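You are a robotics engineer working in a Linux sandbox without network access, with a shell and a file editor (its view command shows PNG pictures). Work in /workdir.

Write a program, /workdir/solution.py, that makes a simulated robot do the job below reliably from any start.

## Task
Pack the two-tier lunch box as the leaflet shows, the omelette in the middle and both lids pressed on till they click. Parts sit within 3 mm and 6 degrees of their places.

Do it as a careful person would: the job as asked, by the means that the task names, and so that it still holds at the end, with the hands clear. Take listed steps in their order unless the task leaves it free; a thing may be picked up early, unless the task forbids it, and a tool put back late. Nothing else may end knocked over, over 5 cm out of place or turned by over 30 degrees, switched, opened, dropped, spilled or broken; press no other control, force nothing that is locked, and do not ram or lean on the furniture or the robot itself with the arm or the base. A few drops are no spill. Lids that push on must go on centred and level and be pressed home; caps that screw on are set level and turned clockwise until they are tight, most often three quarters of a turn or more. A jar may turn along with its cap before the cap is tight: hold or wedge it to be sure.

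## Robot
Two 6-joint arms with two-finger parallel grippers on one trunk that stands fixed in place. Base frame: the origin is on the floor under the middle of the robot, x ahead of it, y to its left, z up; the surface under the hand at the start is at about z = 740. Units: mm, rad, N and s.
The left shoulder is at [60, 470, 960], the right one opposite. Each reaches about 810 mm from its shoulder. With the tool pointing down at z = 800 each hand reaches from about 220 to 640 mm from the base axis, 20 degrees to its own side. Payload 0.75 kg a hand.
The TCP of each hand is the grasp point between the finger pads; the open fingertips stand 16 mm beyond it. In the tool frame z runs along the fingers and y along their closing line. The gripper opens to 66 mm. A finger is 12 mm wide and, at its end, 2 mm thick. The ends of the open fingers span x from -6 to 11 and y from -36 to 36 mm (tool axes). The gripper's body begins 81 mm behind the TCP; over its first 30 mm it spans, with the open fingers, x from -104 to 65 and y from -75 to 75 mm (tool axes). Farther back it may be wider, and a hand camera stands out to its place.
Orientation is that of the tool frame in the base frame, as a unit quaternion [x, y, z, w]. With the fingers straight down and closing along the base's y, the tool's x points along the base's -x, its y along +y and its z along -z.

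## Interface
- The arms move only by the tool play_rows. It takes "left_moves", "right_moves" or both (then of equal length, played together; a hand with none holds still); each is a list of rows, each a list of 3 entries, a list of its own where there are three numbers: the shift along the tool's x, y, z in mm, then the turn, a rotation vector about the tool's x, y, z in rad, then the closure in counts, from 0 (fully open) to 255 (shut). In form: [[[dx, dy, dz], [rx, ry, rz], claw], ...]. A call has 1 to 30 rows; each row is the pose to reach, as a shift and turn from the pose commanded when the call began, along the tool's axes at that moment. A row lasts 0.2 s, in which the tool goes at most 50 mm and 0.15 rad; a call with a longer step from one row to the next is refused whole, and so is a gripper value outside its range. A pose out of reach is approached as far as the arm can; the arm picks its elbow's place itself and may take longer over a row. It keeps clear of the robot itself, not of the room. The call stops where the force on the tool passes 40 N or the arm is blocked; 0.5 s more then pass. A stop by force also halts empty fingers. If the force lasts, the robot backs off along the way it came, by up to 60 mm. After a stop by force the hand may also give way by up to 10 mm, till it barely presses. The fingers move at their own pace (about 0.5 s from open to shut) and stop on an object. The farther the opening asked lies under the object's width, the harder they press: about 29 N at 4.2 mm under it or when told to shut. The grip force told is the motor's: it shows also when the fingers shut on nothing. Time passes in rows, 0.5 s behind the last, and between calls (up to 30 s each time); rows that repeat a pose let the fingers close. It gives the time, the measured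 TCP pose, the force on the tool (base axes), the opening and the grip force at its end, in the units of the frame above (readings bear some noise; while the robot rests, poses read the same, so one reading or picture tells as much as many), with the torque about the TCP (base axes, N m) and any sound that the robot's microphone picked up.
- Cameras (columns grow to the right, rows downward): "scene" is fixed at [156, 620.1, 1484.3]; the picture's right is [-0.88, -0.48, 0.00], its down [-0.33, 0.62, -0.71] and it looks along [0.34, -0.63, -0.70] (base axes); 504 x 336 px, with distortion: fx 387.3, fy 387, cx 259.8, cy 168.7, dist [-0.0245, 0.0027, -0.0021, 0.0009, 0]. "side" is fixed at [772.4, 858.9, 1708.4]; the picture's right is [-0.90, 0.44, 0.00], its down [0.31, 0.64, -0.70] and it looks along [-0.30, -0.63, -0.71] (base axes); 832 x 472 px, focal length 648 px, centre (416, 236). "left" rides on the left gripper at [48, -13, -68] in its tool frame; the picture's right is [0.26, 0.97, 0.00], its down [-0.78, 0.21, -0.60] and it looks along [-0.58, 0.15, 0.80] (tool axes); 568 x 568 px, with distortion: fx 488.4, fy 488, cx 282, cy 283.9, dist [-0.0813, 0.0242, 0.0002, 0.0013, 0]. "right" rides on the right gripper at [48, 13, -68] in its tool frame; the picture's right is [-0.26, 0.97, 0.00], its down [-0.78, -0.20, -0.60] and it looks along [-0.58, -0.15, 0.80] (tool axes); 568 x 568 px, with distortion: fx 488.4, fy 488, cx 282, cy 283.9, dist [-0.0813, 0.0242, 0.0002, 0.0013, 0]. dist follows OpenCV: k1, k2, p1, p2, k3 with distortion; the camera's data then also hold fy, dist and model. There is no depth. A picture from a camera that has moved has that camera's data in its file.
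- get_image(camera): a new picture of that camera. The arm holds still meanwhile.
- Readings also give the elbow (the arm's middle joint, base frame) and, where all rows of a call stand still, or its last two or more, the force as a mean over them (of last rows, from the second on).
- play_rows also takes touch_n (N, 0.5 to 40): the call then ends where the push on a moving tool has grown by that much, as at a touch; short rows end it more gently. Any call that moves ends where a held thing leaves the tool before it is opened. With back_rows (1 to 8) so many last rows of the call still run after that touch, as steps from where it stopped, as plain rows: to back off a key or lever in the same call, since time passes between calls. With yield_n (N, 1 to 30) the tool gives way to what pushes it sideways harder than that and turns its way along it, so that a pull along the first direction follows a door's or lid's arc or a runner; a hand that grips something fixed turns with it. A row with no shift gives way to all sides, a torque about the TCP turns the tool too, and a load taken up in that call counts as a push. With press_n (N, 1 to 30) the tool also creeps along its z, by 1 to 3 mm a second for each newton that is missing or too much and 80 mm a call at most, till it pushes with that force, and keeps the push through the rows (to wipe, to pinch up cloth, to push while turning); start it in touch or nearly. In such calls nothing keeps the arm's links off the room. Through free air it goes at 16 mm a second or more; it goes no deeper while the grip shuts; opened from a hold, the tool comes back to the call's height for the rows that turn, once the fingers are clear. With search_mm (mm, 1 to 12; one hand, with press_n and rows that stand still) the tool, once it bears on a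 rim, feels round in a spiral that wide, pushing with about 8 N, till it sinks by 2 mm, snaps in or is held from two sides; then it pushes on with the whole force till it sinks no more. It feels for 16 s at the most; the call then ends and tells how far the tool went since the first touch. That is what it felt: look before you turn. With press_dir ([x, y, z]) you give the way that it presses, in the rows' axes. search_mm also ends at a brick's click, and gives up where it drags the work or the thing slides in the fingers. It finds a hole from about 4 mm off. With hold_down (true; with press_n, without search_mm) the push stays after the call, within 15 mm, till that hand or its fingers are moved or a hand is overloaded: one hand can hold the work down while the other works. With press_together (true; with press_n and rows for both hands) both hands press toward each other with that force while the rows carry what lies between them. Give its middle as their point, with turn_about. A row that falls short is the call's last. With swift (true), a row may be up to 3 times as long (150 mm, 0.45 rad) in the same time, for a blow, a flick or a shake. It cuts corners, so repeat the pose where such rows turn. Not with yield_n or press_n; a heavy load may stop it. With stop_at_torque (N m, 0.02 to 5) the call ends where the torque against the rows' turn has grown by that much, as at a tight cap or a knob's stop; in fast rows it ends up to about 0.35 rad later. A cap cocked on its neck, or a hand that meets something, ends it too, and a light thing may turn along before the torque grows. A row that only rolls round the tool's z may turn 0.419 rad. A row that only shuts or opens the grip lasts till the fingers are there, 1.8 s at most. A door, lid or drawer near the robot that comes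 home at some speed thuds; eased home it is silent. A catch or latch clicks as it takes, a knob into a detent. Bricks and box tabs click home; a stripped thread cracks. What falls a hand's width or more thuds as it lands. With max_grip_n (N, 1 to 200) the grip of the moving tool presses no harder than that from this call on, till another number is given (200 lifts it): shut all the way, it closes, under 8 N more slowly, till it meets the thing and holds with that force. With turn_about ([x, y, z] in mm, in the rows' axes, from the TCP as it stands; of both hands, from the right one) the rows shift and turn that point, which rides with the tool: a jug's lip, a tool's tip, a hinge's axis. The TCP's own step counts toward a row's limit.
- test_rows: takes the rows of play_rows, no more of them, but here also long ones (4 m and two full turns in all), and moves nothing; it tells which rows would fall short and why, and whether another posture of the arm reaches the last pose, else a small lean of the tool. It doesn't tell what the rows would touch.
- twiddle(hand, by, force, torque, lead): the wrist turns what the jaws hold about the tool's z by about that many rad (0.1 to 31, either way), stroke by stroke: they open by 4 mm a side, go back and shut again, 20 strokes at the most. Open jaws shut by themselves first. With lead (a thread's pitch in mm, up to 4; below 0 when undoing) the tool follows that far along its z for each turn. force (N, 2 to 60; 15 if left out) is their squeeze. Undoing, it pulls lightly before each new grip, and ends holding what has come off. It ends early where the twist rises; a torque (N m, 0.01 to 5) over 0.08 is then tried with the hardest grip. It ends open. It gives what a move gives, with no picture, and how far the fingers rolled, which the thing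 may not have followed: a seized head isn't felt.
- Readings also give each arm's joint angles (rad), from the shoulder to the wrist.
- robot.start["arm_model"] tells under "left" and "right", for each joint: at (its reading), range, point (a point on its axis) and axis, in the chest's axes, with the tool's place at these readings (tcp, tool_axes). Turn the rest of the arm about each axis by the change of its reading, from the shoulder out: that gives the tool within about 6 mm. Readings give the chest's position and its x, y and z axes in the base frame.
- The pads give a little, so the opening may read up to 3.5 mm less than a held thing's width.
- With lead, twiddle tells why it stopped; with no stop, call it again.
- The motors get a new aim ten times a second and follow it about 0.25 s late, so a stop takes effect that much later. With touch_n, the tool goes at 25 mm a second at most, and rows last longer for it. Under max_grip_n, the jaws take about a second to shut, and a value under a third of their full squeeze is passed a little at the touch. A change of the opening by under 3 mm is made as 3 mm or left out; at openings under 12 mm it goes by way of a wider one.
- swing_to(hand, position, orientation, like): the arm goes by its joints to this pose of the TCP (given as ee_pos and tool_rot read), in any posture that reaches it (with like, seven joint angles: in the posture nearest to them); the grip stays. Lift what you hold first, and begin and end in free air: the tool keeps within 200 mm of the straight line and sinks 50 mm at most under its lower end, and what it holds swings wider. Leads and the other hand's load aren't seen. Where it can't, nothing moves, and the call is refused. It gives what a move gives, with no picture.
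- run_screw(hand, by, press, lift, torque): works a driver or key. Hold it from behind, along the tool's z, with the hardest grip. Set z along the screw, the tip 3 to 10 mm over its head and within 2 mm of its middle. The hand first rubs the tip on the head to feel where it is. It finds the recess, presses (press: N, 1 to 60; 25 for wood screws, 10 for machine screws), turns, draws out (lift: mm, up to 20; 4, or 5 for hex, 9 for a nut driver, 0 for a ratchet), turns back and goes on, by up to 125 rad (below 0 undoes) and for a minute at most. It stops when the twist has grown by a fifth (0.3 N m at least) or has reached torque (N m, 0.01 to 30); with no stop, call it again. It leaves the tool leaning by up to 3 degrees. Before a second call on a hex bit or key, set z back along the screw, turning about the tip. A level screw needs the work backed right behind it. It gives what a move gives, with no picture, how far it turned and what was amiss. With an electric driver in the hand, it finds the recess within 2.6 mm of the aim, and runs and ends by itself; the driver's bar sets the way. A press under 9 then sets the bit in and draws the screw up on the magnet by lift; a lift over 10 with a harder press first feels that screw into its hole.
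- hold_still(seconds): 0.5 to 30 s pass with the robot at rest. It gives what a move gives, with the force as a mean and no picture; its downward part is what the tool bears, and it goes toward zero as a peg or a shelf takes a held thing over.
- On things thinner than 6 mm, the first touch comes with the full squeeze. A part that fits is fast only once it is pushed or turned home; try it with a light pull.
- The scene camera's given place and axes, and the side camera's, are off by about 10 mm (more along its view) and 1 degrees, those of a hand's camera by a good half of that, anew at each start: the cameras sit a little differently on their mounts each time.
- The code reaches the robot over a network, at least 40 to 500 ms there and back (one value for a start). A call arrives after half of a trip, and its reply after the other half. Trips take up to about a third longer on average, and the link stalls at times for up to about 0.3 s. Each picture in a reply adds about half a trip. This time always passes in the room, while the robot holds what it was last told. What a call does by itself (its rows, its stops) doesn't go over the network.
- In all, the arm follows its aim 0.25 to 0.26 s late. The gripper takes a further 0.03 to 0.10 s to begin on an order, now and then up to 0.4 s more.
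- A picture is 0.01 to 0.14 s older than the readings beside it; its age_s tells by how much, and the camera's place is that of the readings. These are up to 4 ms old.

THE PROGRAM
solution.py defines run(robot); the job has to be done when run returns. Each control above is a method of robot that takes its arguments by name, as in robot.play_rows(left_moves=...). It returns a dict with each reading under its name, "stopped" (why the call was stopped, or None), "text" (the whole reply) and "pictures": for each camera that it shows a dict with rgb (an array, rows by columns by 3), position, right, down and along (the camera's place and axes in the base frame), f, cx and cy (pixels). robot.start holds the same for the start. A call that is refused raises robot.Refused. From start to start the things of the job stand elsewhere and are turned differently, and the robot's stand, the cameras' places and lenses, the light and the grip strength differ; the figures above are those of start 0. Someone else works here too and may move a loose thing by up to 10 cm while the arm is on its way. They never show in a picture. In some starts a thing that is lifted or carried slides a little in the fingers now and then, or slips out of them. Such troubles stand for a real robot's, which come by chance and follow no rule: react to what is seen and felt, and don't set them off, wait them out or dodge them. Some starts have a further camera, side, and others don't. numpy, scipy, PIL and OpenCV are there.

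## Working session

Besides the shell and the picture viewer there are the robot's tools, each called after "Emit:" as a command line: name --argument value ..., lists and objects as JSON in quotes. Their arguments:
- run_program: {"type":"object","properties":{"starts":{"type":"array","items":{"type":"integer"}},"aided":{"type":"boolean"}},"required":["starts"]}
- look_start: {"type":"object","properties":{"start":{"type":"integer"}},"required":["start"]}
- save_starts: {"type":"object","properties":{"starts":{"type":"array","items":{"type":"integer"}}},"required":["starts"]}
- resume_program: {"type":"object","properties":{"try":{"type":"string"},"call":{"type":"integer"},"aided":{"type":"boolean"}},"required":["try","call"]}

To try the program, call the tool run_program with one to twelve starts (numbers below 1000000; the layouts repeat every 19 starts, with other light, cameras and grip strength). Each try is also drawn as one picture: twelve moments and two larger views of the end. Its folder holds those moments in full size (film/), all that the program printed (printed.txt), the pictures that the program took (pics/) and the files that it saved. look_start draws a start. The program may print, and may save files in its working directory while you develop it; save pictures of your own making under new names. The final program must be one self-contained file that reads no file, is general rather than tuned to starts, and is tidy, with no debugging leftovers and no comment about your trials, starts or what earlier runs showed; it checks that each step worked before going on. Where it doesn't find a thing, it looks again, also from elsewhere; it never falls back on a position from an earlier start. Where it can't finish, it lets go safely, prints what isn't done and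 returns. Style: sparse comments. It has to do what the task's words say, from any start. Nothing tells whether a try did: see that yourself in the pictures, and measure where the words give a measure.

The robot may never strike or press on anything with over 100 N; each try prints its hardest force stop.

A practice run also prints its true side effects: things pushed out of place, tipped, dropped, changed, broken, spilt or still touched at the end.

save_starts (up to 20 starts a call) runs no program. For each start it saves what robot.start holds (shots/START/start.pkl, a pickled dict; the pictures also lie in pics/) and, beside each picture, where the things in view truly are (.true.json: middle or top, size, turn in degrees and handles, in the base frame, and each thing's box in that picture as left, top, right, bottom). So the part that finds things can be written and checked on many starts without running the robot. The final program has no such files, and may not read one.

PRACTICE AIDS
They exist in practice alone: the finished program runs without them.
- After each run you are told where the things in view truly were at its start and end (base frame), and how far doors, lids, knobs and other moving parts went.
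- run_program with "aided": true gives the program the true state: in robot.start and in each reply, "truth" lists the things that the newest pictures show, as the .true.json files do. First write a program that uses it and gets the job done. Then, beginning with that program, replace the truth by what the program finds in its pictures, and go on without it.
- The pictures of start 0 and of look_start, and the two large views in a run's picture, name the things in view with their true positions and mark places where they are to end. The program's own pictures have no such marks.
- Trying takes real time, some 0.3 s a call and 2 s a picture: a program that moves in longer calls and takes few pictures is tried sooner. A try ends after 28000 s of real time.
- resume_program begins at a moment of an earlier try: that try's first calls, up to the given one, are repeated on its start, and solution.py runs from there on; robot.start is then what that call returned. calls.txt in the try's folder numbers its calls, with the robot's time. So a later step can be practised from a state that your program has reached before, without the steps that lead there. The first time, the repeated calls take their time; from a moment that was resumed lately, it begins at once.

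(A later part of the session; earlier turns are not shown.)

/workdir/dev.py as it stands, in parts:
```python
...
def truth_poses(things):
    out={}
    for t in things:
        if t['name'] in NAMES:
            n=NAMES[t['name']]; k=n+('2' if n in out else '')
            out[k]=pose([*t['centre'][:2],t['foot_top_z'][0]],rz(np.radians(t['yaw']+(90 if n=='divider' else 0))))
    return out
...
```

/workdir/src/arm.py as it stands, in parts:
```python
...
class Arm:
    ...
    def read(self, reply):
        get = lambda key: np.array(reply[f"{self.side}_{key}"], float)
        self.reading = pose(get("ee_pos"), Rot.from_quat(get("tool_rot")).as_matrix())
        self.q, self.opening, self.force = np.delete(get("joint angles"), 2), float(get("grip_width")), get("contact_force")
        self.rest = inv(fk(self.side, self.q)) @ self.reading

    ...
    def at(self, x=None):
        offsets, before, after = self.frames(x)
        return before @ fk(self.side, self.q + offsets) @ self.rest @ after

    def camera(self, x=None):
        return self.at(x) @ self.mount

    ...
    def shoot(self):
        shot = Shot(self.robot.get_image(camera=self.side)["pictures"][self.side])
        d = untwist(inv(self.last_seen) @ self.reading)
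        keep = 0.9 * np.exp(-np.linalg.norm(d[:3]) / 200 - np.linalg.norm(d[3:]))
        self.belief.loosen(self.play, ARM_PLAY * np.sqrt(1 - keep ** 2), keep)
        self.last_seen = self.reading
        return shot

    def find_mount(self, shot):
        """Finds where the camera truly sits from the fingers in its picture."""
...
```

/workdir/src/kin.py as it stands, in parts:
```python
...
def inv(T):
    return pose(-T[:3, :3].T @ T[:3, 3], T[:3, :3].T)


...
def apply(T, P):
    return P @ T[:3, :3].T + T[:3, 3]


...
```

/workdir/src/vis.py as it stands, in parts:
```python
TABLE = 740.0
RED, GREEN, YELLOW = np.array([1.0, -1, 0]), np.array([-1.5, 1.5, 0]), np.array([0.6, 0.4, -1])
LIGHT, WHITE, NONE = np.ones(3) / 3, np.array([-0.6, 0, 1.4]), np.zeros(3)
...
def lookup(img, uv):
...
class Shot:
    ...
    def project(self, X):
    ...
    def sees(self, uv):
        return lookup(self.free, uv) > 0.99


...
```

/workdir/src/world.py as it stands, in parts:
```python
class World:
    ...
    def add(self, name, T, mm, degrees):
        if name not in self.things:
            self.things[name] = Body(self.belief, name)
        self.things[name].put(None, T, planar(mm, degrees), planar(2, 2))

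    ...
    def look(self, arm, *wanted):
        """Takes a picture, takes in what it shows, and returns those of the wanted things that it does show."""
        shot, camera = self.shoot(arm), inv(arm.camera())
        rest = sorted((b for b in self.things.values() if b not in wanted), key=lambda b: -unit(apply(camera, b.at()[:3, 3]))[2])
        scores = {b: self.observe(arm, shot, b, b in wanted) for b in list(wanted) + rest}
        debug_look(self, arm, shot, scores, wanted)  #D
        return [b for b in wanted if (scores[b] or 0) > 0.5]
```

```bash
cd /workdir && cat src/plan.py src/job.py
```

```text
Hold = namedtuple("Hold", "height opening width force turns offsets")
Move = namedtuple("Move", "cost arm grasp goal")
ALONG = (0, 20, 40, 55)
HOLDS = {"rice": Hold(20, 66, 58, 28, (0, 2), ALONG), "inner": Hold(6, 66, 58, 22, (0, 2), ALONG),
         "upper": Hold(14, 66, 52, 20, (0, 2), ALONG), "lid": Hold(6, 66, 58, 22, (0, 2), ALONG),
         "divider": Hold(21, 22, 3, 15, (1, 3), (0,)), **{cup: Hold(30.5, 58, 44, 12, (0, 1, 2, 3), (0,)) for cup in CUPS}}
SHOULDERS = np.array([[60.0, 470], [60, -470]])


def turned(T, body):
    """The poses in which a thing looks as it does at T."""
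    return [T @ pose(R=rz(a)) for a in np.arange(0, 6, np.pi / (2 if body.kind in CUPS else 1))]


def distance(P, T, size):
    """From points to a thing that stands at T; all below its top counts as the thing."""
    Q, radius = apply(inv(T), P), min(size[0] / 2, 8 if size[0] < 100 else 12)
    d = np.abs(Q[..., :2]) - size[:2] / 2 + radius
    side, top = np.linalg.norm(np.maximum(d, 0), axis=-1) + np.minimum(d.max(-1), 0) - radius, Q[..., 2] - size[2]
    return np.where((side > 0) & (top > 0), np.hypot(side, top), np.maximum(side, top))


def grasps(body, lean):
    """Hand poses in the thing's frame, with their costs. Leaning and off-centre grasps reach farther."""
    hold, found = HOLDS[body.kind], []
    pitches = [p for p in (0, 7, -7, 14, -14, 20, -20, 27, 33, 39) if abs(p) <= lean]
    for turn, pitch, offset, roll in itertools.product(hold.turns, pitches, hold.offsets, (0, 4, -4, 7, -7) if lean > 25 else (0,)):
        if offset <= (20 if lean < 25 else 55):
            R = down(turn * np.pi / 2, np.radians(pitch), np.radians(roll))
            tip = rz(turn * np.pi / 2) @ [-offset * np.sign(pitch), 0, hold.height + 6 * np.sin(np.radians(abs(pitch)))]
            cost = 0.5 * abs(pitch) + 0.02 * pitch ** 2 + (0.6 if body.kind == "rice" else 0.3) * offset + 4 * abs(roll)
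            found.append((cost, pose(tip, R) @ pose(-TIP)))
    return found


def strain(arm, T, points, scene):
    """The cost of a hand pose among the things of a scene; infinite where it can't be taken."""
    span = arm.span(T)
    if span > REACH or T[0, 3] < 250 or not arm.reaches(T):
        return np.inf
    P = apply(T, points)
    gaps = [distance(P, at, body.size).min() for body, at in scene.items() if np.linalg.norm(at[:3, 3] - T[:3, 3]) < 260]
    gap = min(gaps + [P[:, 2].min() - TABLE + 8])
    if gap < 0:
        return np.inf
    outside = np.maximum(np.abs(P[:, 1]) - 330, 0).max()
    return 0.25 * max(14 - gap, 0) ** 2 + 0.3 * max(span - 575, 0) + 1.5 * abs(arm.joints(T)[5]) + 0.05 * outside


def picks(arms, body, scene, lean):
    points, rest = hand_points(HOLDS[body.kind].opening), {b: T for b, T in scene.items() if b is not body}
    if body.kind == "divider":
        rest = {b: T for b, T in rest.items() if b.kind != "upper"}
    found = [Move(cost + strain(arm, scene[body] @ G, points, rest), arm, G, None) for cost, G in grasps(body, lean) for arm in arms]
    return sorted((m for m in found if m.cost < np.inf), key=lambda m: m.cost)


def route(moves, body, goal, scene):
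    """The cheapest of these picks that also sets the thing down at goal, or None."""
    points, best = hand_points(release(body)), Move(np.inf, None, None, None)
    rest = {b: T for b, T in scene.items() if b is not body and (b.kind, body.kind) != ("upper", "divider")}
    for move in moves:
        for T in turned(goal, body) if move.cost < best.cost else ():
            cost = move.cost + strain(move.arm, T @ move.grasp, points, rest)
            if cost < best.cost:
                best = move._replace(cost=cost, goal=T)
    return best if best.arm else None


def release(body):
    return min(HOLDS[body.kind].width + 12, 66)


def spots(body, xs, ys, step):
    yaws = np.radians(np.arange(0, 90 if body.kind in CUPS else 180, step))
    return np.array([pose([x, y, TABLE], rz(yaw)) for x, y, yaw in itertools.product(xs, ys, yaws)])


def room(body, places, scene):
    """The gaps between a thing at each of many places and each other thing of the scene; the last is to the table's edge."""
    outline = ring(*body.size[:2], min(body.size[0] / 2, 8), 12)[0]
    P = np.einsum("nij,kj->nki", places[:, :3, :3], np.vstack([outline, outline * [0.9, 0, 0]])) + places[:, None, :3, 3]
    return np.stack([distance(P, T, b.size).min(1) for b, T in scene.items() if b is not body] + [P[..., 0].min(1) - 205], 1)


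def beyond(places, limit):
    """By how much places lie farther than limit from the left and the right shoulder."""
    return np.maximum(np.linalg.norm(places[..., None, :2, 3] - SHOULDERS, axis=-1) - limit, 0)


def choose_site(rice, scene):
    """Where both hands can fill the box, and the things that have to make way for it."""
    places = np.concatenate([spots(rice, range(270, 470, 10), range(-80, 81, 10), 15), [scene[rice]]])
    others = [b for b in scene if b is not rice]
    gaps = room(rice, places, scene)
    far = np.array([beyond(places @ pose([x, 0, 0]), 568) for x in np.arange(-2, 3) * 2 * SLOT])
    cost = far[1:4].sum((0, 2)) + 20 * np.maximum(np.minimum(far[:3], far[2:]) - 15, 0).sum((0, 2))
    cost += sum(np.maximum(262 - (places @ pose([x, 0, 0]))[:, 0, 3], 0) * 20 for x in (-2 * SLOT, 2 * SLOT))
    cost += 8 * np.abs(places[:, 1, 0]) + 20 * np.maximum(25 - gaps[:, -1], 0)
    cost[-1] -= 60
    crowding = np.where(gaps[:, :-1] < 18, 1e4, 0.1 * np.maximum(50 - gaps[:, :-1], 0) ** 2)
    moving = np.array([1e4 if b.kind in ("rack", "divider") else 90 if b.kind in CUPS else 150 for b in others])
    best = (cost + np.minimum(crowding, moving).sum(1)).argmin()
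    return places[best], [b for b, c, m in zip(others, crowding[best], moving) if c > m]


def stage(arms, body, goal, scene, keep_free):
    """A move to a free spot from which the thing can be taken on to goal, or None."""
    moves = picks(arms, body, scene, 40)
    if not moves:
        return None
    places = spots(body, range(270, 530, 20), range(-300, 301, 20), 22.5)
    gaps = room(body, places, {**scene, **keep_free})
    cost = np.where(gaps.min(1) < 22, np.inf, 0.05 * (np.maximum(60 - gaps[:, :-1], 0) ** 2).sum(1))
    cost += 0.05 * np.linalg.norm(places[:, :3, 3] - scene[body][:3, 3], axis=1)
    first = [any(m.arm is arm for m in moves) for arm in arms]
    second = beyond(goal, 0) < max(beyond(goal, 0).min() + 1, REACH)
    cost += beyond(places, 540)[:, first].min(1) + beyond(places, 540)[:, second].min(1)
    for k in np.argsort(cost + np.random.default_rng(0).uniform(0, 8, len(cost)))[:80]:
        move = route(moves[:60], body, places[k], scene) if cost[k] < np.inf else None
        later = {**scene, **keep_free, body: places[k]}
        if move and route(picks(arms, body, later, 15), body, goal, {b: T for b, T in later.items() if b in scene}):
            return move
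    return None


Seat = namedtuple("Seat", "parent height entry clear")
SEATS = {"inner": Seat("rice", 36, 6, 6), "upper": Seat("inner", 9, 9, 9), "divider": Seat("upper", 3, 29, 29),
         "lid": Seat("upper", 21, 11, 28), **{cup: Seat("upper", 3, 29, 41) for cup in CUPS}}
STILL = np.zeros(3)


class Lost(Trouble):
    pass


def corners(body):
    return np.array([[x, y, 0] for x in (-0.5, 0.5) for y in (-0.5, 0.5)]) * body.size


class Packer(World):
    def scene(self):
        return {b: b.at() for b in self.things.values()}

    def floor(self, arm):
        """The fingertips' height on the way, so that what they hold passes over all else."""
        top = max([b.at()[2, 3] + b.size[2] for b in self.things.values() if b is not arm.held] + [TABLE + 55])
        return top + 25 + (arm.tip()[2] - apply(arm.held.at(), corners(arm.held))[:, 2].min() if arm.held else 30)

    def park(self, arm):
        T = pose([300, -340 * SIGN[arm.side], 990], down(0.3 * SIGN[arm.side]))
        if np.linalg.norm(arm.at()[:3, 3] - T[:3, 3]) > 40:
            arm.travel(T, self.floor(arm))

    def aim(self, arm, point, yaw, pitch, away):
        """A hand pose from which the camera looks at a point; it leans as far as the reach demands."""
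        for lean in np.arange(pitch, 0.9, 0.05):
            R = down(yaw, lean)
            T = pose(point - R @ (arm.mount[:3, 2] * away + arm.mount[:3, 3]), R)
            if arm.span(T) < 590:
                break
        return arm.within(T)

    def watch(self, arm, point, busy):
        """Brings the idle hand to where it sees a point from the side, clear of the other hand at the pose busy."""
        taken = np.vstack([apply(raised(busy, h), hand_points(66)) for h in range(0, 250, 40)])[::3]
        for away in range(300, 460, 15):
            T = self.aim(arm, point, 1.4 * SIGN[arm.side], 0.28, away)
            if np.linalg.norm(apply(T, hand_points(66))[::3, None] - taken, axis=2).min() > 55:
                break
        arm.claw = 0.0
        arm.travel(T, self.floor(arm))

    def pick(self, arm, body, grasp):
        hold, planned = HOLDS[body.kind], body.at()
        point = apply(grasp, TIP)
        over = lambda h: raised(body.at() @ grasp, body.size[2] - point[2] + h)
        self.park(self.other(arm))
        arm.claw = claw_for(hold.opening)
        for height in (70, 14):
            if height > 50:
                arm.travel(over(height), self.floor(arm))
            else:
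                arm.line(over(height), 10)
            if not self.look(arm, body) or np.linalg.norm(body.at()[:3, 3] - planned[:3, 3]) > 15:
                raise Lost(f"the {body.name} isn't where it was")
        arm.settle(over(7), sideways=1.2, height=2.5)
        arm.line(body.at() @ grasp, 6)
        state(arm, 'down', body.at() @ grasp)  #D
        arm.settle(body.at() @ grasp, sideways=1.2, height=1.0, tries=4)
        arm.grip(0, max_grip_n=hold.force)
        state(arm, 'gripped', body.at() @ grasp)  #D
        inside = inv(arm.at()) @ body.at()
        inside[1, 3] -= apply(inside, point)[1]
        self.nudge(body.mover())
        body.put(arm, inside, spread(1.5, 1.5, 1.5, 3, 3, 2), spread(1.5, 1.5, 2, 2, 2, 1), point)
        arm.held = body
        if not hold.width - 4 < arm.opening < hold.width + 2.5:
            raise Lost(f"the {body.name} isn't gripped well")
        arm.line(raised(arm.at(), 22), 8, STILL)
        self.check_hold(arm)

    def nudge(self, body):
        if body.parent is None:
            self.belief.loosen(body.index, planar(1, 0.7))

    def check_hold(self, arm):
        body = arm.held
        if not self.look(arm, body) or arm.opening < HOLDS[body.kind].width - 4:
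            raise Lost(f"the {body.name} isn't in the hand")
        log('   in hand', fmt(inv(pose(apply(inv(body.local()), TIP))) @ inv(body.local()) @ pose(TIP)), apply(inv(body.local()), TIP))  #D

    def let_go(self, arm, parent):
        body, T = arm.held, arm.held.at()
        arm.grip(release(body))
        arm.held = None
        if parent:
            self.nudge(parent.mover())
            body.put(parent, inv(parent.at()) @ T, spread(1, 1, 1.5, 1.5, 1, 1))
        else:
            self.add(body.name, pose([*T[:2, 3], TABLE], rz(np.arctan2(T[1, 0], T[0, 0]))), 2, 2)
        arm.line(raised(arm.at(), body.size[2] + T[2, 3] - arm.tip()[2] + 12), 6, STILL)
        arm.line(raised(arm.at(), 60))

    def set_down(self, arm, goal):
        body = arm.held
        hand = lambda h: raised(goal, h) @ inv(body.local())
        arm.travel(hand(25), self.floor(arm))
        self.check_hold(arm)
        arm.settle(hand(6), sideways=2, height=2)
        arm.line(hand(-2.5), 4, STILL)
        self.let_go(arm, None)
        self.look(arm, body)

    def insert(self, arm, parent, place):
        """Lowers what the hand holds to a place in its parent's frame."""
        body, mate, seat = arm.held, self.other(arm), SEATS[arm.held.kind]
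        hand = lambda h: raised(parent.at() @ place, h) @ inv(body.local())
        gaps = lambda: apply(inv(parent.at() @ place) @ body.at(), corners(body)) - corners(body)
        arm.travel(hand(seat.clear + 25), self.floor(arm))
        self.watch(mate, apply(parent.at() @ place, 10 * UP), hand(0))
        for attempt in range(4):
            self.check_hold(arm)
            self.look(mate, parent.mover(), body)
            log('   gaps', gaps().round(1).tolist())  #D
            if seat.clear > seat.entry:
                arm.settle(hand(seat.clear + 6), sideways=1.2, height=2.5)
            arm.line(hand(seat.entry + 8), 6)
            self.look(arm, body)
            self.look(mate, parent.mover(), body)
            log('   gaps', gaps().round(1).tolist())  #D
            arm.settle(hand(seat.entry + 3.5), apply(body.local(), corners(body)), 0.7, 1.8)
            for height in np.linspace(seat.entry - 5, -5, int(seat.entry / 10) + 2):
                arm.line(hand(height), 4, STILL)
                state(arm, f'lower {height:.0f} {gaps().round(1).tolist()}', hand(0))  #D
                if gaps()[:, 2].mean() > max(height, 0) + 3:
                    break
            self.nudge(parent.mover())
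            self.look(arm, body)
            self.look(mate, parent.mover(), body)
            log('   gaps', gaps().round(1).tolist())  #D
            if gaps()[:, 2].max() < 3.5:
                break
            arm.line(hand(seat.clear + 20), 8, STILL)
        self.let_go(arm, parent)
        self.look(arm, body, parent.mover())
        self.look(mate, body, parent.mover())
        log('   placed', body.name, fmt(inv(place) @ body.local()))  #D

    def press(self, arm, body, surface):
        """Presses on the middle of a lid with shut fingers till it clicks."""
        R, heard = inv(body.at())[:3, :3] @ arm.at()[:3, :3], arm.clicks
        spot = lambda h: body.at() @ pose([0, 0, surface + h], down(np.arctan2(-R[1, 0], -R[0, 0]))) @ pose(-TIP)
        arm.grip(0, max_grip_n=200)
        arm.line(spot(25))
        arm.settle(spot(6), sideways=1.2, height=2)
        arm.line(spot(-2), 4, STILL)
        state(arm, 'touch', spot(0))  #D
        for force in range(5, 36, 5):
            arm.line(spot(-2), 4, -force * UP)
            state(arm, f'press {force}', spot(0))  #D
            if arm.clicks > heard:
                break
        arm.line(spot(0), 4, STILL)
        arm.line(spot(50), 10, STILL)
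        self.nudge(body.mover())
        return arm.clicks > heard

    def fetch(self, body, goal, lean=20):
        """Picks a thing up so that it can be set down at goal(), by way of a nearer spot if need be."""
        arms = list(self.arms.values())
        for _ in range(3):
            scene = self.scene()
            move = route(picks(arms, body, scene, lean), body, goal(), scene)
            if move:
                log('fetch', body.name, move.arm.side, move.cost, fmt(move.grasp))  #D
                self.pick(move.arm, body, move.grasp)
                return move
            self.put_aside(body, goal(), {})
        raise Trouble(f"no way to bring the {body.name}")

    def put_aside(self, body, goal, keep_free):
        move = stage(list(self.arms.values()), body, goal, self.scene(), keep_free)
        if not move:
            raise Trouble(f"no room for the {body.name}")
        log('aside', body.name, move.arm.side, move.cost, fmt(move.grasp), fmt(move.goal))  #D
        self.pick(move.arm, body, move.grasp)
        self.set_down(move.arm, move.goal)

    def pack(self, name, x=0.0):
        body = self.things[name]
        seat = SEATS[body.kind]
        parent = self.things[seat.parent]
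        planned = parent.at()
        move = self.fetch(body, lambda: planned @ pose([x, 0, seat.height]))
        self.insert(move.arm, parent, inv(planned) @ move.goal)
        if name in ("inner", "lid"):
            self.press(move.arm, body, 9 if name == "inner" else 28)
            move.arm.grip(66)
            self.look(move.arm, body, parent.mover())
            self.look(self.other(move.arm), body, parent.mover())
            log('   pressed', body.name, fmt(body.local()))  #D
```

```bash
cd /workdir && cat src/dbg.py src/exp5.py src/exp6.py dev.py t_plan.py layouts.py mont.py; ls runs runs/009_start19 runs/009_start19/pics
```

```text
import pickle, traceback
NAMES={'rice tier':'rice','upper tier':'upper','inner lid':'inner','lunch box lid':'lid','bean cup':'bean','omelette cup':'omelette','tomato cup':'tomato','divider':'divider','divider rack':'rack'}
def truth_poses(things):
    out={}
    for t in things:
        if t['name'] in NAMES:
            n=NAMES[t['name']]; k=n+('2' if n in out else '')
            out[k]=pose([*t['centre'][:2],t['foot_top_z'][0]],rz(np.radians(t['yaw']+(90 if n=='divider' else 0))))
    return out
np.set_printoptions(precision=1,suppress=True,linewidth=200)
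LOGF=open('log.txt','w'); CALLS=[]; VIEWS=[]
def log(*a): print(f'[{len(CALLS)}]',*a,file=LOGF,flush=True)
def fmt(T): return untwist(T)*[1,1,1,57.3,57.3,57.3]
def state(a,tag,T=None):
    log('  ',tag,'z %.1f'%a.tip()[2],'err',None if T is None else np.r_[a.tip()-apply(T,TIP),57.3*rotvec(a.at()[:3,:3]@T[:3,:3].T)],'F',a.force,'open',a.opening)
class Tap:
    def __init__(s,robot): s.robot=robot; s.start=robot.start; s.Refused=robot.Refused
    def __getattr__(s,name):
        def call(**kw):
            r=getattr(s.robot,name)(**kw); s.last=r
            CALLS.append((name,kw,{k:v if k!='pictures' else {c:{**p,'rgb':cv2.imencode('.png',p['rgb'])[1]} for c,p in v.items()} for k,v in r.items()}))
            extra=[l for l in r['text'].split('\n') if not l.startswith(('left_','right_','chest','clock','truth')) and 'joints allow' not in l]
            if name!='get_image' and (extra or r['stopped']): log('   >>',r['stopped'],extra)
            return r
        return call
def overlay(w,arm,shot,tag):
    im=(255*(shot.rgb[...,::-1]/255)**.7).astype(np.uint8).copy()
    for b in w.things.values():
        e=trace(shot,inv(arm.camera())@b.at(),b.shape,w.blockers(arm,b))
        if not len(e.uv): continue
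        d,s=steps(shot,e,3); s=(s*np.exp(-.5*(d/1.2)**2)).max(1)
        for u,s in zip(e.uv,s): cv2.circle(im,tuple((u*16).round().astype(int)),12,(255,255,0) if s>.4 else (255,0,255),-1,cv2.LINE_AA,4)
    cv2.putText(im,f'{len(CALLS)} {arm.side} {tag}',(4,560),0,.55,(0,255,255),1,cv2.LINE_AA)
    cv2.imwrite(f'ov_{len(CALLS):04d}.jpg',im)
def debug_look(w,arm,shot,scores,wanted):
    txt=' '.join(f"{b.name}{'*'*(b in wanted)}:{'-' if s is None else '%.2f'%s}" for b,s in scores.items() if s is not None or b in wanted)
    tr=''
    for t in w.robot.last.get('truth') or []:
        for b in wanted:
            if NAMES.get(t['name'])==b.kind:
                c=apply(b.at(),b.size*[0,0,.5])
                if b.kind!='divider' or np.linalg.norm(c-t['centre'])<25: tr+=f" | {b.name} true {t['centre']} {t['yaw']} tilt {t.get('tilt')} d {c-t['centre']}"
    log('look',arm.side,txt,tr); overlay(w,arm,shot,txt[:50])
    VIEWS.append((len(CALLS),arm.side,arm.camera(),arm.mount,arm.opening,{n:b.at() for n,b in w.things.items()},w.other(arm).at(),w.other(arm).opening))
def guarded(job):
    def run(robot):
        tap=Tap(robot)
        try: job(tap)
        except Exception: log(traceback.format_exc()); print(traceback.format_exc()[-200:])
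        pickle.dump((robot.start,CALLS,VIEWS),open('calls.pkl','wb'))
    return run
def seed(robot):
    w=Packer(robot); TP=truth_poses(robot.start['truth'])
    for side,a in w.arms.items():
        log('mount',a.find_mount(Shot(robot.start['pictures'][side]))); w.park(a)
    for c in ('scene','left','right'):
        for n,T in truth_poses(robot.get_image(camera=c)['truth']).items(): TP.setdefault(n,T)
    for n,T in TP.items(): w.add(n,T,2,1)
    for n in ('divider','divider2'): w.things[n].put(w.things['rack'],inv(TP['rack'])@TP[n],spread(.5,.8,.1,1,2,1))
    for a in w.arms.values():
        near=sorted((b for b in w.things.values() if b.kind!='divider'),key=lambda b:np.linalg.norm(b.at()[:3,3]-a.shoulder))
        for k,b in enumerate(near[:5]):
            a.travel(w.aim(a,b.at()[:3,3],(.6-.6*(k%2)+.1*k)*SIGN[a.side],-.1,260),900); w.look(a,b)
        w.park(a)
    return w
def job(robot):
    w=seed(robot); t=w.things; rice=t['rice']
    site,block=choose_site(rice,w.scene()); log('site',fmt(site),[b.name for b in block])
    for b in block: w.put_aside(b,raised(site,48),{Body(Belief(),'rice'):site})
    m=w.fetch(rice,lambda:site,40); w.set_down(m.arm,m.goal)
    for n,x in (('inner',0),('upper',0),('divider',SLOT),('divider2',-SLOT),('bean',2*SLOT),('omelette',0),('tomato',-2*SLOT),('lid',0)):
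        w.pack(n,x)
    for a in w.arms.values(): w.park(a)
run=guarded(job)
SURVEY = [(380, 280, 0.35), (570, 320, -0.1), (560, 90, 0.6), (360, 60, 0.9)]
def job(robot):
    w=Packer(robot); out=[]
    for a in w.arms.values(): w.park(a)
    for a in w.arms.values():
        s=SIGN[a.side]
        for x,y,yaw in SURVEY:
            a.travel(w.aim(a,np.array([x,-s*y,TABLE]),yaw*s,-.25,400),900)
            robot.get_image(camera=a.side)
        w.park(a)
    robot.get_image(camera='scene')
run=guarded(job)
import sys,pickle,glob,json,time,os
for _f in ('kin','vis','parts','belief','arm','world'): exec(compile(open(f'/workdir/src/{_f}.py').read(),_f+'.py','exec'))
from mont import mont
np.set_printoptions(precision=2,suppress=True,linewidth=200)
NAMES={'rice tier':'rice','upper tier':'upper','inner lid':'inner','lunch box lid':'lid','bean cup':'bean','omelette cup':'omelette','tomato cup':'tomato','divider':'divider','divider rack':'rack'}
def truth_poses(things):
    out={}
    for t in things:
        if t['name'] in NAMES:
            n=NAMES[t['name']]; k=n+('2' if n in out else '')
            out[k]=pose([*t['centre'][:2],t['foot_top_z'][0]],rz(np.radians(t['yaw']+(90 if n=='divider' else 0))))
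    return out
def tool(r,h): return pose(r[h+'_ee_pos'], Rot.from_quat(r[h+'_tool_rot']).as_matrix())
def draw(shot,items,scale=1,im=None,gamma=.7):
    if im is None: im=cv2.resize((255*(shot.rgb[...,::-1]/255)**gamma).astype(np.uint8),None,fx=scale,fy=scale,interpolation=cv2.INTER_CUBIC)
    for T,shape,others in items:
        e=trace(shot,T,shape,others)
        if not len(e.uv): continue
        d,s=steps(shot,e,3); s=(s*np.exp(-.5*(d/1.2)**2)).max(1)
        for u,s in zip(e.uv,s): cv2.circle(im,tuple(((u+.5)*scale*16-8).round().astype(int)),12,(255,255,0) if s>.4 else (255,0,255),-1,cv2.LINE_AA,4)
    return im
exec(open('dev.py').read()); exec(open('src/plan.py').read())
log=lambda *a:None
SEAT={'inner':[0,0,36],'upper':[0,0,45],'lid':[0,0,66]}
class R: pass
def all_truth(i):
    TP={}
    for c in ('side','scene','left','right'):
        for n,T in truth_poses(json.load(open(f'shots/{i}/pics/000_{c}.true.json'))['things']).items(): TP.setdefault(n,T)
    return TP
def desc(m):
    G=m.grasp; return f"{m.arm.side[0]}{np.degrees(np.arccos(-G[2,2])):.0f}/{np.linalg.norm(apply(G,TIP)[:2]):.0f}c{m.cost:.0f}"
ims=[]
for i in range(19):
    r=R(); r.start=pickle.load(open(f'shots/{i}/start.pkl','rb')); w=World(r); t0=time.time()
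    for n,T in all_truth(i).items(): w.add(n,T,1,1)
    t=w.things; scene={b:b.at() for b in t.values()}; arms=list(w.arms.values())
    site,block=choose_site(t['rice'],scene); out=f'{i:2d} site {site[:2,3]} {np.degrees(np.arctan2(site[1,0],site[0,0])):.0f} '
    def bring(b,goal,lean=20):
        global out
        for k in range(2):
            m=route(picks(arms,b,scene,lean),b,goal,scene)
            if m: out+=f'{b.name[:3]}:{desc(m)} '; scene[b]=m.goal; return
            m=stage(arms,b,goal,scene,{})
            if not m: out+=f'{b.name}:FAIL '; scene[b]=goal; return
            out+=f'[{b.name[:3]}:{desc(m)}] '; scene[b]=m.goal
    for b in block:
        ghost=Body(w.belief,'rice'); m=stage(arms,b,site@pose([0,0,48]),{k:v for k,v in scene.items()},{ghost:site})
        out+=f'<{b.name[:3]}:{desc(m) if m else "FAIL"}> '
        if m: scene[b]=m.goal
    if site is not scene[t['rice']]: bring(t['rice'],site,40)
    for n,p in (('inner',[0,0,36]),('upper',[0,0,45]),('divider',[SLOT,0,48]),('divider2',[-SLOT,0,48]),('bean',[2*SLOT,0,48]),('omelette',[0,0,48]),('tomato',[-2*SLOT,0,48]),('lid',[0,0,66])):
        bring(t[n],site@pose(p))
    print(out,'%.1fs'%(time.time()-t0))
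import json, numpy as np, cv2
from mont import mont
ims=[]
for i in range(19):
    T={}
    for c in ['scene','side','left','right']:
        for k,x in enumerate(json.load(open(f'shots/{i}/pics/000_{c}.true.json'))['things']):
            T[(x['name'],tuple(x['centre']))]=x
    im=np.full((300,400,3),255,np.uint8); s=0.4
    P=lambda x,y:(int(200-y*s+40),int(300-(x-150)*s))
    for sy in (470,-470): cv2.circle(im,P(60,sy),int(595*s),(200,200,200),1)
    line=f'{i:2d} '
    for x in T.values():
        a=np.radians(x['yaw']); R=np.array([[np.cos(a),-np.sin(a)],[np.sin(a),np.cos(a)]])
        pts=[P(*(np.array(x['centre'][:2])+R@(np.array(x['size'][:2])*q/2))) for q in np.array([(1,1),(1,-1),(-1,-1),(-1,1)])]
        col={'rice tier':(255,0,0),'upper tier':(0,0,0),'inner lid':(150,150,150),'lunch box lid':(0,0,200),'bean cup':(0,160,0),'omelette cup':(0,200,220),'tomato cup':(150,100,255)}.get(x['name'],(0,100,160))
        cv2.polylines(im,[np.array(pts)],True,col,2)
        if x['name'] in ('rice tier','upper tier','inner lid','lunch box lid','bean cup','omelette cup','tomato cup','divider rack'):
            c=x['centre']; dl=np.hypot(c[0]-60,c[1]-470); dr=np.hypot(c[0]-60,c[1]+470)
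            sy=470 if dl<dr else -470
            rad=np.degrees(np.arctan2(c[1]-sy,c[0]-60)); rel=(x['yaw']-rad+90)%180-90
            line+=f"{x['name'][:4]} {'L' if dl<dr else 'R'}{min(dl,dr):.0f}/{rel:3.0f} "
    print(line)
    cv2.putText(im,str(i),(5,20),0,0.7,(0,0,0),2); cv2.rectangle(im,(0,0),(399,299),(0,0,0),1)
    ims.append(im)
mont(ims,'v/lay.png',4)
import sys, cv2, numpy as np
def mont(files, out, cols, scale=1.0, size=None):
    ims=[cv2.imread(f) if isinstance(f,str) else f for f in files]
    if size: ims=[cv2.resize(i,size,interpolation=cv2.INTER_AREA) for i in ims]
    elif scale!=1: ims=[cv2.resize(i,None,fx=scale,fy=scale,interpolation=cv2.INTER_AREA if scale<1 else cv2.INTER_CUBIC) for i in ims]
    h=max(i.shape[0] for i in ims); w=max(i.shape[1] for i in ims)
    rows=(len(ims)+cols-1)//cols
    M=np.zeros((rows*h,cols*w,3),np.uint8)
    for k,i in enumerate(ims):
        M[(k//cols)*h:(k//cols)*h+i.shape[0],(k%cols)*w:(k%cols)*w+i.shape[1]]=i
    cv2.imwrite(out,M)
if __name__=='__main__':
    mont(sys.argv[4:],sys.argv[1],int(sys.argv[2]),float(sys.argv[3]))
runs:
002_start1
003_start1
004_start3
005_start1
005_start12
005_start14
006_start14
006_start3
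006_start7
007_start14
008_start0
008_start12
008_start7
008_start9
009_start19
009_start20
009_start21
009_start22
009_start23
009_start24
009_start25
009_start26
009_start27
009_start28

runs/009_start19:
calls.pkl
calls.txt
film
film.png
log.txt
pics
printed.txt
solution.py

runs/009_start19/pics:
000_left.json
000_left.png
000_right.json
000_right.png
000_scene.json
000_scene.png
000_side.json
000_side.png
005_left.json
005_left.png
007_left.json
007_left.png
010_left.json
010_left.png
012_left.json
012_left.png
016_right.json
016_right.png
018_right.json
018_right.png
021_right.json
021_right.png
023_right.json
023_right.png
025_scene.json
025_scene.png
```

View /workdir/start0/pics/000_side.png

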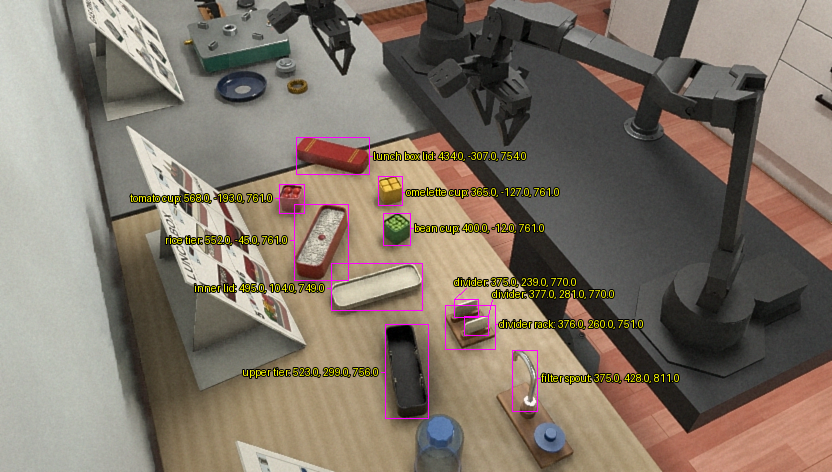

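```bash
cd /workdir && python mont.py v/s1.png 4 0.7 runs/009_start19/pics/0{05,07,10,12}_left.png runs/009_start19/pics/0{16,18,21,23}_right.png && ls runs/009_start23/pics/*.png && python mont.py v/s2.png 4 0.7 $(ls runs/009_start23/pics/*_left.png | tail -4) $(ls runs/009_start23/pics/*_right.png | tail -4)
```

```text
runs/009_start23/pics/000_left.png
runs/009_start23/pics/000_right.png
runs/009_start23/pics/000_scene.png
runs/009_start23/pics/000_side.png
runs/009_start23/pics/005_left.png
runs/009_start23/pics/007_left.png
runs/009_start23/pics/010_left.png
runs/009_start23/pics/012_left.png
runs/009_start23/pics/016_right.png
runs/009_start23/pics/018_right.png
runs/009_start23/pics/021_right.png
runs/009_start23/pics/023_right.png
runs/009_start23/pics/025_scene.png
```

View /workdir/v/s1.png

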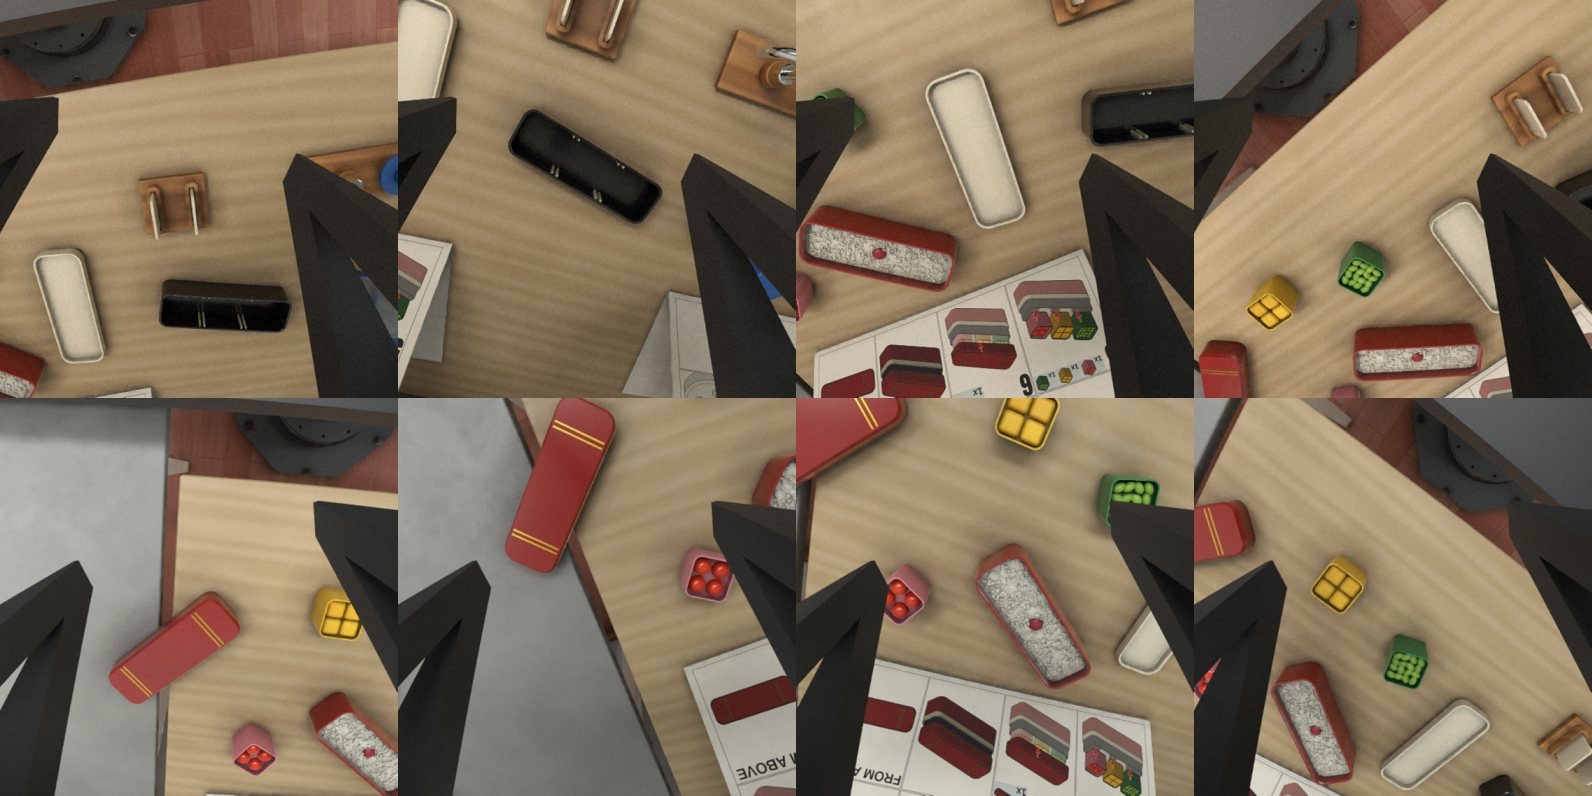

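View /workdir/v/s2.png

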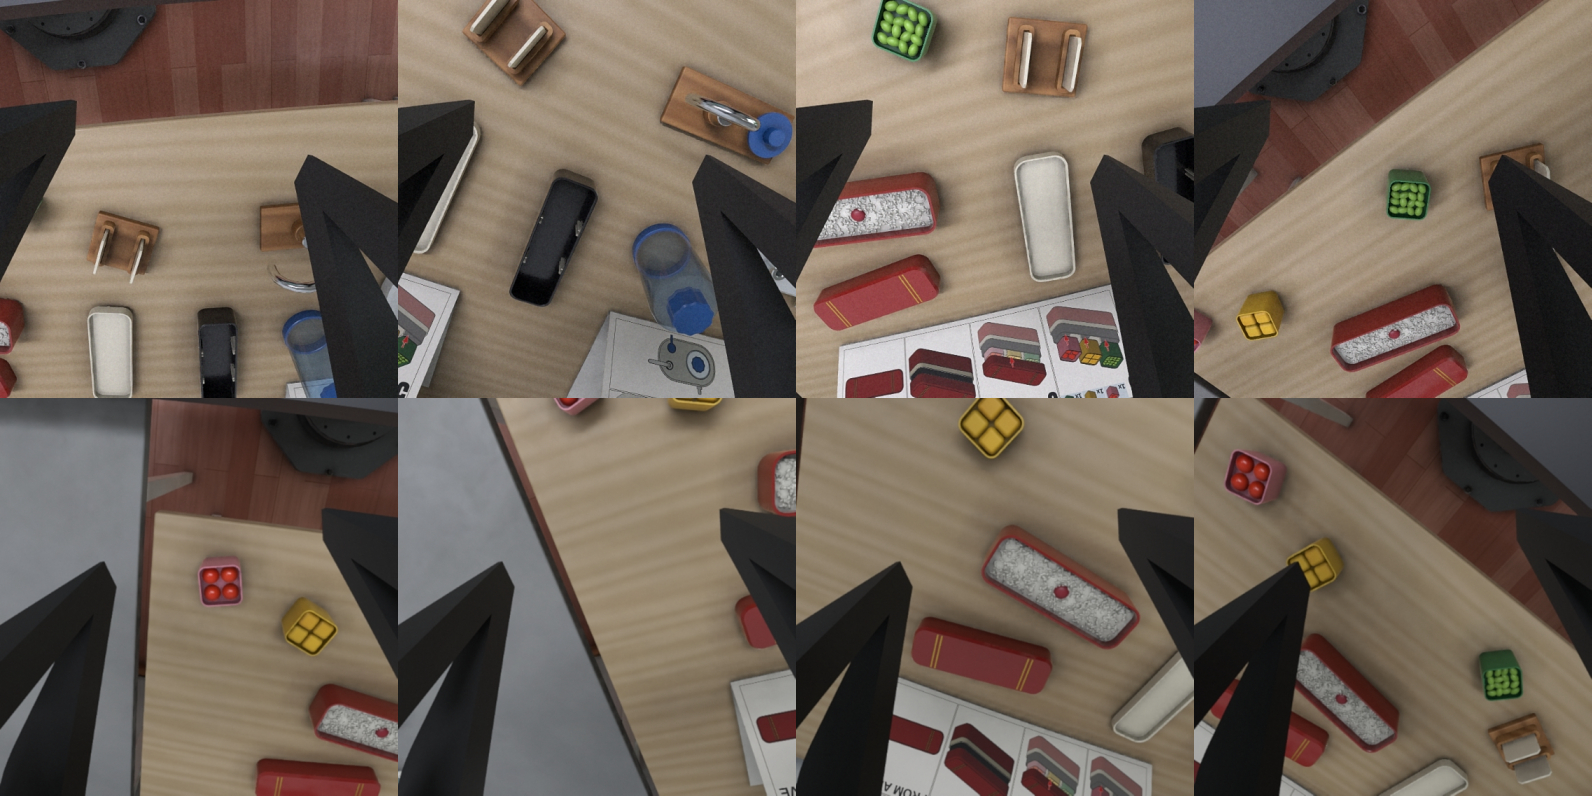

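```bash
cd /workdir && cat > replay.py <<'EOF'
exec(open('dev.py').read())
log=lambda *a:None
debug_look=lambda *a:None
def load(run):
    start,calls,views=pickle.load(open(f'runs/{run}/calls.pkl','rb'))
    return start,calls,views
def decode(r):
    return {**r,'pictures':{c:{**p,'rgb':cv2.imdecode(p['rgb'],1)} for c,p in r['pictures'].items()}}
class Replay:
    def __init__(s,start): s.start=start; s.next=None
    def get_image(s,camera): return s.next
def all_truth(start,calls):
    TP=truth_poses(start.get('truth') or [])
    for n,kw,r in calls:
        if r.get('truth'):
            for k,T in truth_poses(r['truth']).items(): TP.setdefault(k,T)
    return TP
def pictures(w,calls):
    for i,(n,kw,r) in enumerate(calls):
        for a in w.arms.values(): a.read(r)
        if n=='get_image' and kw['camera'] in w.arms:
            w.robot.next=decode(r); yield i,w.arms[kw['camera']]
EOF
cat > t_col.py <<'EOF'
exec(open('replay.py').read())
out={}
for s in range(19,29):
    start,calls,_=load(f'009_start{s}'); w=World(Replay(start)); TP=all_truth(start,calls)
    for side,a in w.arms.items(): a.find_mount(Shot(start['pictures'][side]))
    for n,T in TP.items(): w.add(n,T,1,1)
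    t0=time.time()
    for i,a in pictures(w,calls):
        w.look(a); shot=w.shoot(a); cam=inv(a.camera()); L=np.log(shot.rgb+10)
        G=np.stack(np.meshgrid(np.arange(230,700,5.),np.arange(-260,260,5.),[TABLE]),-1).reshape(-1,3)
        uv=shot.project(apply(cam,G)); ok=shot.sees(uv); tab=np.median(lookup(L,uv[ok]),0)
        out.setdefault('table',[]).append(tab-tab.mean()); out.setdefault('tablespread',[]).append(np.percentile(np.abs(lookup(L,uv[ok])-tab),50,0))
        for b in w.things.values():
            if b.kind=='divider': continue
            z={'rice':34,'inner':10,'upper':20,'rack':9}.get(b.kind,b.size[2]-2)
            Q=np.stack(np.meshgrid(np.linspace(-.3,.3,9)*b.size[0],np.linspace(-.25,.25,7)*b.size[1],[z]),-1).reshape(-1,3)
            uv=shot.project(apply(cam@b.at(),Q))
            if shot.sees(uv).all(): out.setdefault(b.kind,[]).append(np.median(lookup(L,uv),0)-tab)
    print(s,len(TP),'%.1f'%(time.time()-t0),[round(a.mount_score,2) for a in w.arms.values()])
for k,v in out.items():
    v=np.array(v); F=np.c_[v@RED,v@GREEN,v@YELLOW,v@WHITE,v@LIGHT,v@[-1,0,1]]
    print(k,len(v),'mean',v.mean(0)); print('   min',F.min(0),'med',np.median(F,0),'max',F.max(0))
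EOF
python t_col.py
```

```text
Traceback (most recent call last):
  File "/workdir/t_col.py", line 8, in <module>
    for i,a in pictures(w,calls):
               ~~~~~~~~^^^^^^^^^
  File "<string>", line 20, in pictures
  File "arm.py", line 34, in read
  File "arm.py", line 33, in <lambda>
KeyError: 'left_ee_pos'
```

```bash
cd /workdir && python - <<'EOF'
import pickle
s,c,v=pickle.load(open('runs/009_start19/calls.pkl','rb'))
for n,kw,r in c[:6]: print(n,[k for k in r.keys()])
print(c[4][2]['text'])
print(c[3][2]['text'])
EOF
sed -i 's/        for a in w.arms.values(): a.read(r)/        for a in w.arms.values():\n            if a.side+"_ee_pos" in r: a.read(r)/' replay.py; python t_col.py
```

```text
play_rows ['stopped', 'text', 'clock', 'left_ee_pos', 'left_tool_rot', 'left_contact_force', 'left_ft_torque', 'left_grip_width', 'left_grip_force', 'left_joint angles', 'left_elbow', 'right_ee_pos', 'right_tool_rot', 'right_contact_force', 'right_ft_torque', 'right_grip_width', 'right_grip_force', 'right_joint angles', 'right_elbow', "left joints allow a turn about the tool's z of", 'chest position', 'chest axes', 'truth', 'pictures']
play_rows ['stopped', 'text', 'clock', 'left_ee_pos', 'left_tool_rot', 'left_contact_force', 'left_ft_torque', 'left_grip_width', 'left_grip_force', 'left_joint angles', 'left_elbow', 'right_ee_pos', 'right_tool_rot', 'right_contact_force', 'right_ft_torque', 'right_grip_width', 'right_grip_force', 'right_joint angles', 'right_elbow', "right joints allow a turn about the tool's z of", 'chest position', 'chest axes', 'truth', 'pictures']
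play_rows ['stopped', 'text', 'clock', 'left_ee_pos', 'left_tool_rot', 'left_contact_force', 'left_ft_torque', 'left_grip_width', 'left_grip_force', 'left_joint angles', 'left_elbow', 'right_ee_pos', 'right_tool_rot', 'right_contact_force', 'right_ft_torque', 'right_grip_width', 'right_grip_force', 'right_joint angles', 'right_elbow', "left joints allow a turn about the tool's z of", 'chest position', 'chest axes', 'truth', 'pictures']
get_image ['stopped', 'text', 'taken', 'truth', 'pictures']
play_rows ['stopped', 'text', 'clock', 'left_ee_pos', 'left_tool_rot', 'left_contact_force', 'left_ft_torque', 'left_grip_width', 'left_grip_force', 'left_joint angles', 'left_elbow', 'right_ee_pos', 'right_tool_rot', 'right_contact_force', 'right_ft_torque', 'right_grip_width', 'right_grip_force', 'right_joint angles', 'right_elbow', "left joints allow a turn about the tool's z of", 'chest position', 'chest axes', 'truth', 'pictures']
get_image ['stopped', 'text', 'taken', 'truth', 'pictures']
clock: 9.6
left_ee_pos: [459.8, 261.5, 1029.8]
left_tool_rot: [-0.046, 0.991, -0.014, -0.128]
left_contact_force: [-6.8, 3.8, -2.6]
left_ft_torque: [-0.01, -0.09, -0.04]
left_grip_width: 66.0
left_grip_force: 0.0
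left_joint angles: [0.419, 0.494, 0.0, 0.988, 0.147, 1.878, 0.541]
left_elbow: [238.1, 391.1, 1196.1]
right_ee_pos: [298.1, -339.7, 992.3]
right_tool_rot: [-0.148, 0.989, 0.006, 0.008]
right_contact_force: [1.8, 2.1, 0.9]
right_ft_torque: [-0.06, 0.05, -0.04]
right_grip_width: 66.0
right_grip_force: 0.0
right_joint angles: [0.497, -0.272, 0.0, 2.087, 0.005, 1.307, 0.197]
right_elbow: [40.0, -481.0, 1264.9]
left joints allow a turn about the tool's z of: [3.491, -2.443]
chest position: [-0.0, 0.1, 960.0]
chest axes: [[1.0, 0.0, 0.0], [0.0, 1.0, 0.0], [0.0, 0.0, 1.0]]
taken
19 10 3.1 [np.float64(0.89), np.float64(0.98)]
20 10 3.3 [np.float64(0.74), np.float64(0.91)]
21 10 3.5 [np.float64(0.92), np.float64(0.94)]
22 10 2.9 [np.float64(0.95), np.float64(0.95)]
23 10 2.8 [np.float64(0.97), np.float64(0.96)]
24 10 3.1 [np.float64(0.96), np.float64(0.88)]
25 10 3.8 [np.float64(0.82), np.float64(0.96)]
26 10 3.6 [np.float64(0.89), np.float64(0.93)]
27 10 3.9 [np.float64(0.91), np.float64(0.98)]
28 10 2.9 [np.float64(0.95), np.float64(0.95)]
table 80 mean [ 0.17  0.03 -0.2 ]
   min [ 0.   -0.33  0.12 -0.51 -0.   -0.49] med [ 0.14 -0.22  0.32 -0.38 -0.   -0.37] max [ 0.22 -0.    0.42 -0.14  0.   -0.12]
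tablespread 80 mean [0.09 0.1  0.12]
   min [-0.14 -0.1  -0.14  0.04  0.04 -0.09] med [-0.01  0.02 -0.02  0.11  0.1   0.03] max [0.07 0.22 0.06 0.33 0.19 0.2 ]
upper 21 mean [-1.2 -1.1 -0.9]
   min [-0.15 -0.02 -0.33 -1.19 -1.93 -0.01] med [-0.11  0.17 -0.29 -0.42 -0.99  0.34] max [ 0.02  0.22  0.01 -0.11 -0.17  0.38]
inner 23 mean [0.22 0.31 0.42]
   min [-0.15 -0.   -0.2  -0.04 -0.05 -0.  ] med [-0.09  0.14 -0.18  0.48  0.33  0.21] max [0.   0.23 0.   0.55 0.38 0.26]
rack 27 mean [-0.28 -0.39 -0.47]
   min [-0.06 -0.28 -0.11 -0.73 -0.6  -0.32] med [ 0.14 -0.2   0.19 -0.6  -0.43 -0.24] max [0.18 0.08 0.25 0.19 0.07 0.13]
rice 30 mean [0.04 0.14 0.28]
   min [-0.16 -0.04 -0.25 -0.13 -0.13 -0.03] med [-0.1   0.15 -0.22  0.4   0.17  0.26] max [0.03 0.25 0.02 0.53 0.27 0.31]
bean 26 mean [-0.35  0.   -0.48]
   min [-0.41 -0.01  0.01 -0.61 -0.41 -0.2 ] med [-0.36  0.55  0.29 -0.48 -0.28 -0.13] max [ 0.    0.61  0.35  0.    0.02 -0.01]
omelette 28 mean [ 0.26  0.17 -0.52]
   min [ 0.01 -0.18  0.62 -1.08 -0.12 -0.91] med [ 0.1  -0.14  0.76 -0.88 -0.04 -0.79] max [ 0.12 -0.01  0.87 -0.68  0.1  -0.65]
tomato 29 mean [ 0.06 -0.68 -0.67]
   min [ 0.02 -1.36  0.01 -1.21 -0.56 -0.91] med [ 0.78 -1.16  0.47 -1.03 -0.44 -0.79] max [ 0.91 -0.03  0.54 -0.09 -0.1  -0.02]
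lid 23 mean [-0.07 -0.66 -0.48]
   min [ 0.39 -1.3   0.04 -1.08 -0.65 -0.73] med [ 0.58 -0.88  0.14 -0.61 -0.41 -0.37] max [ 0.87 -0.58  0.38 -0.32 -0.22 -0.21]
```

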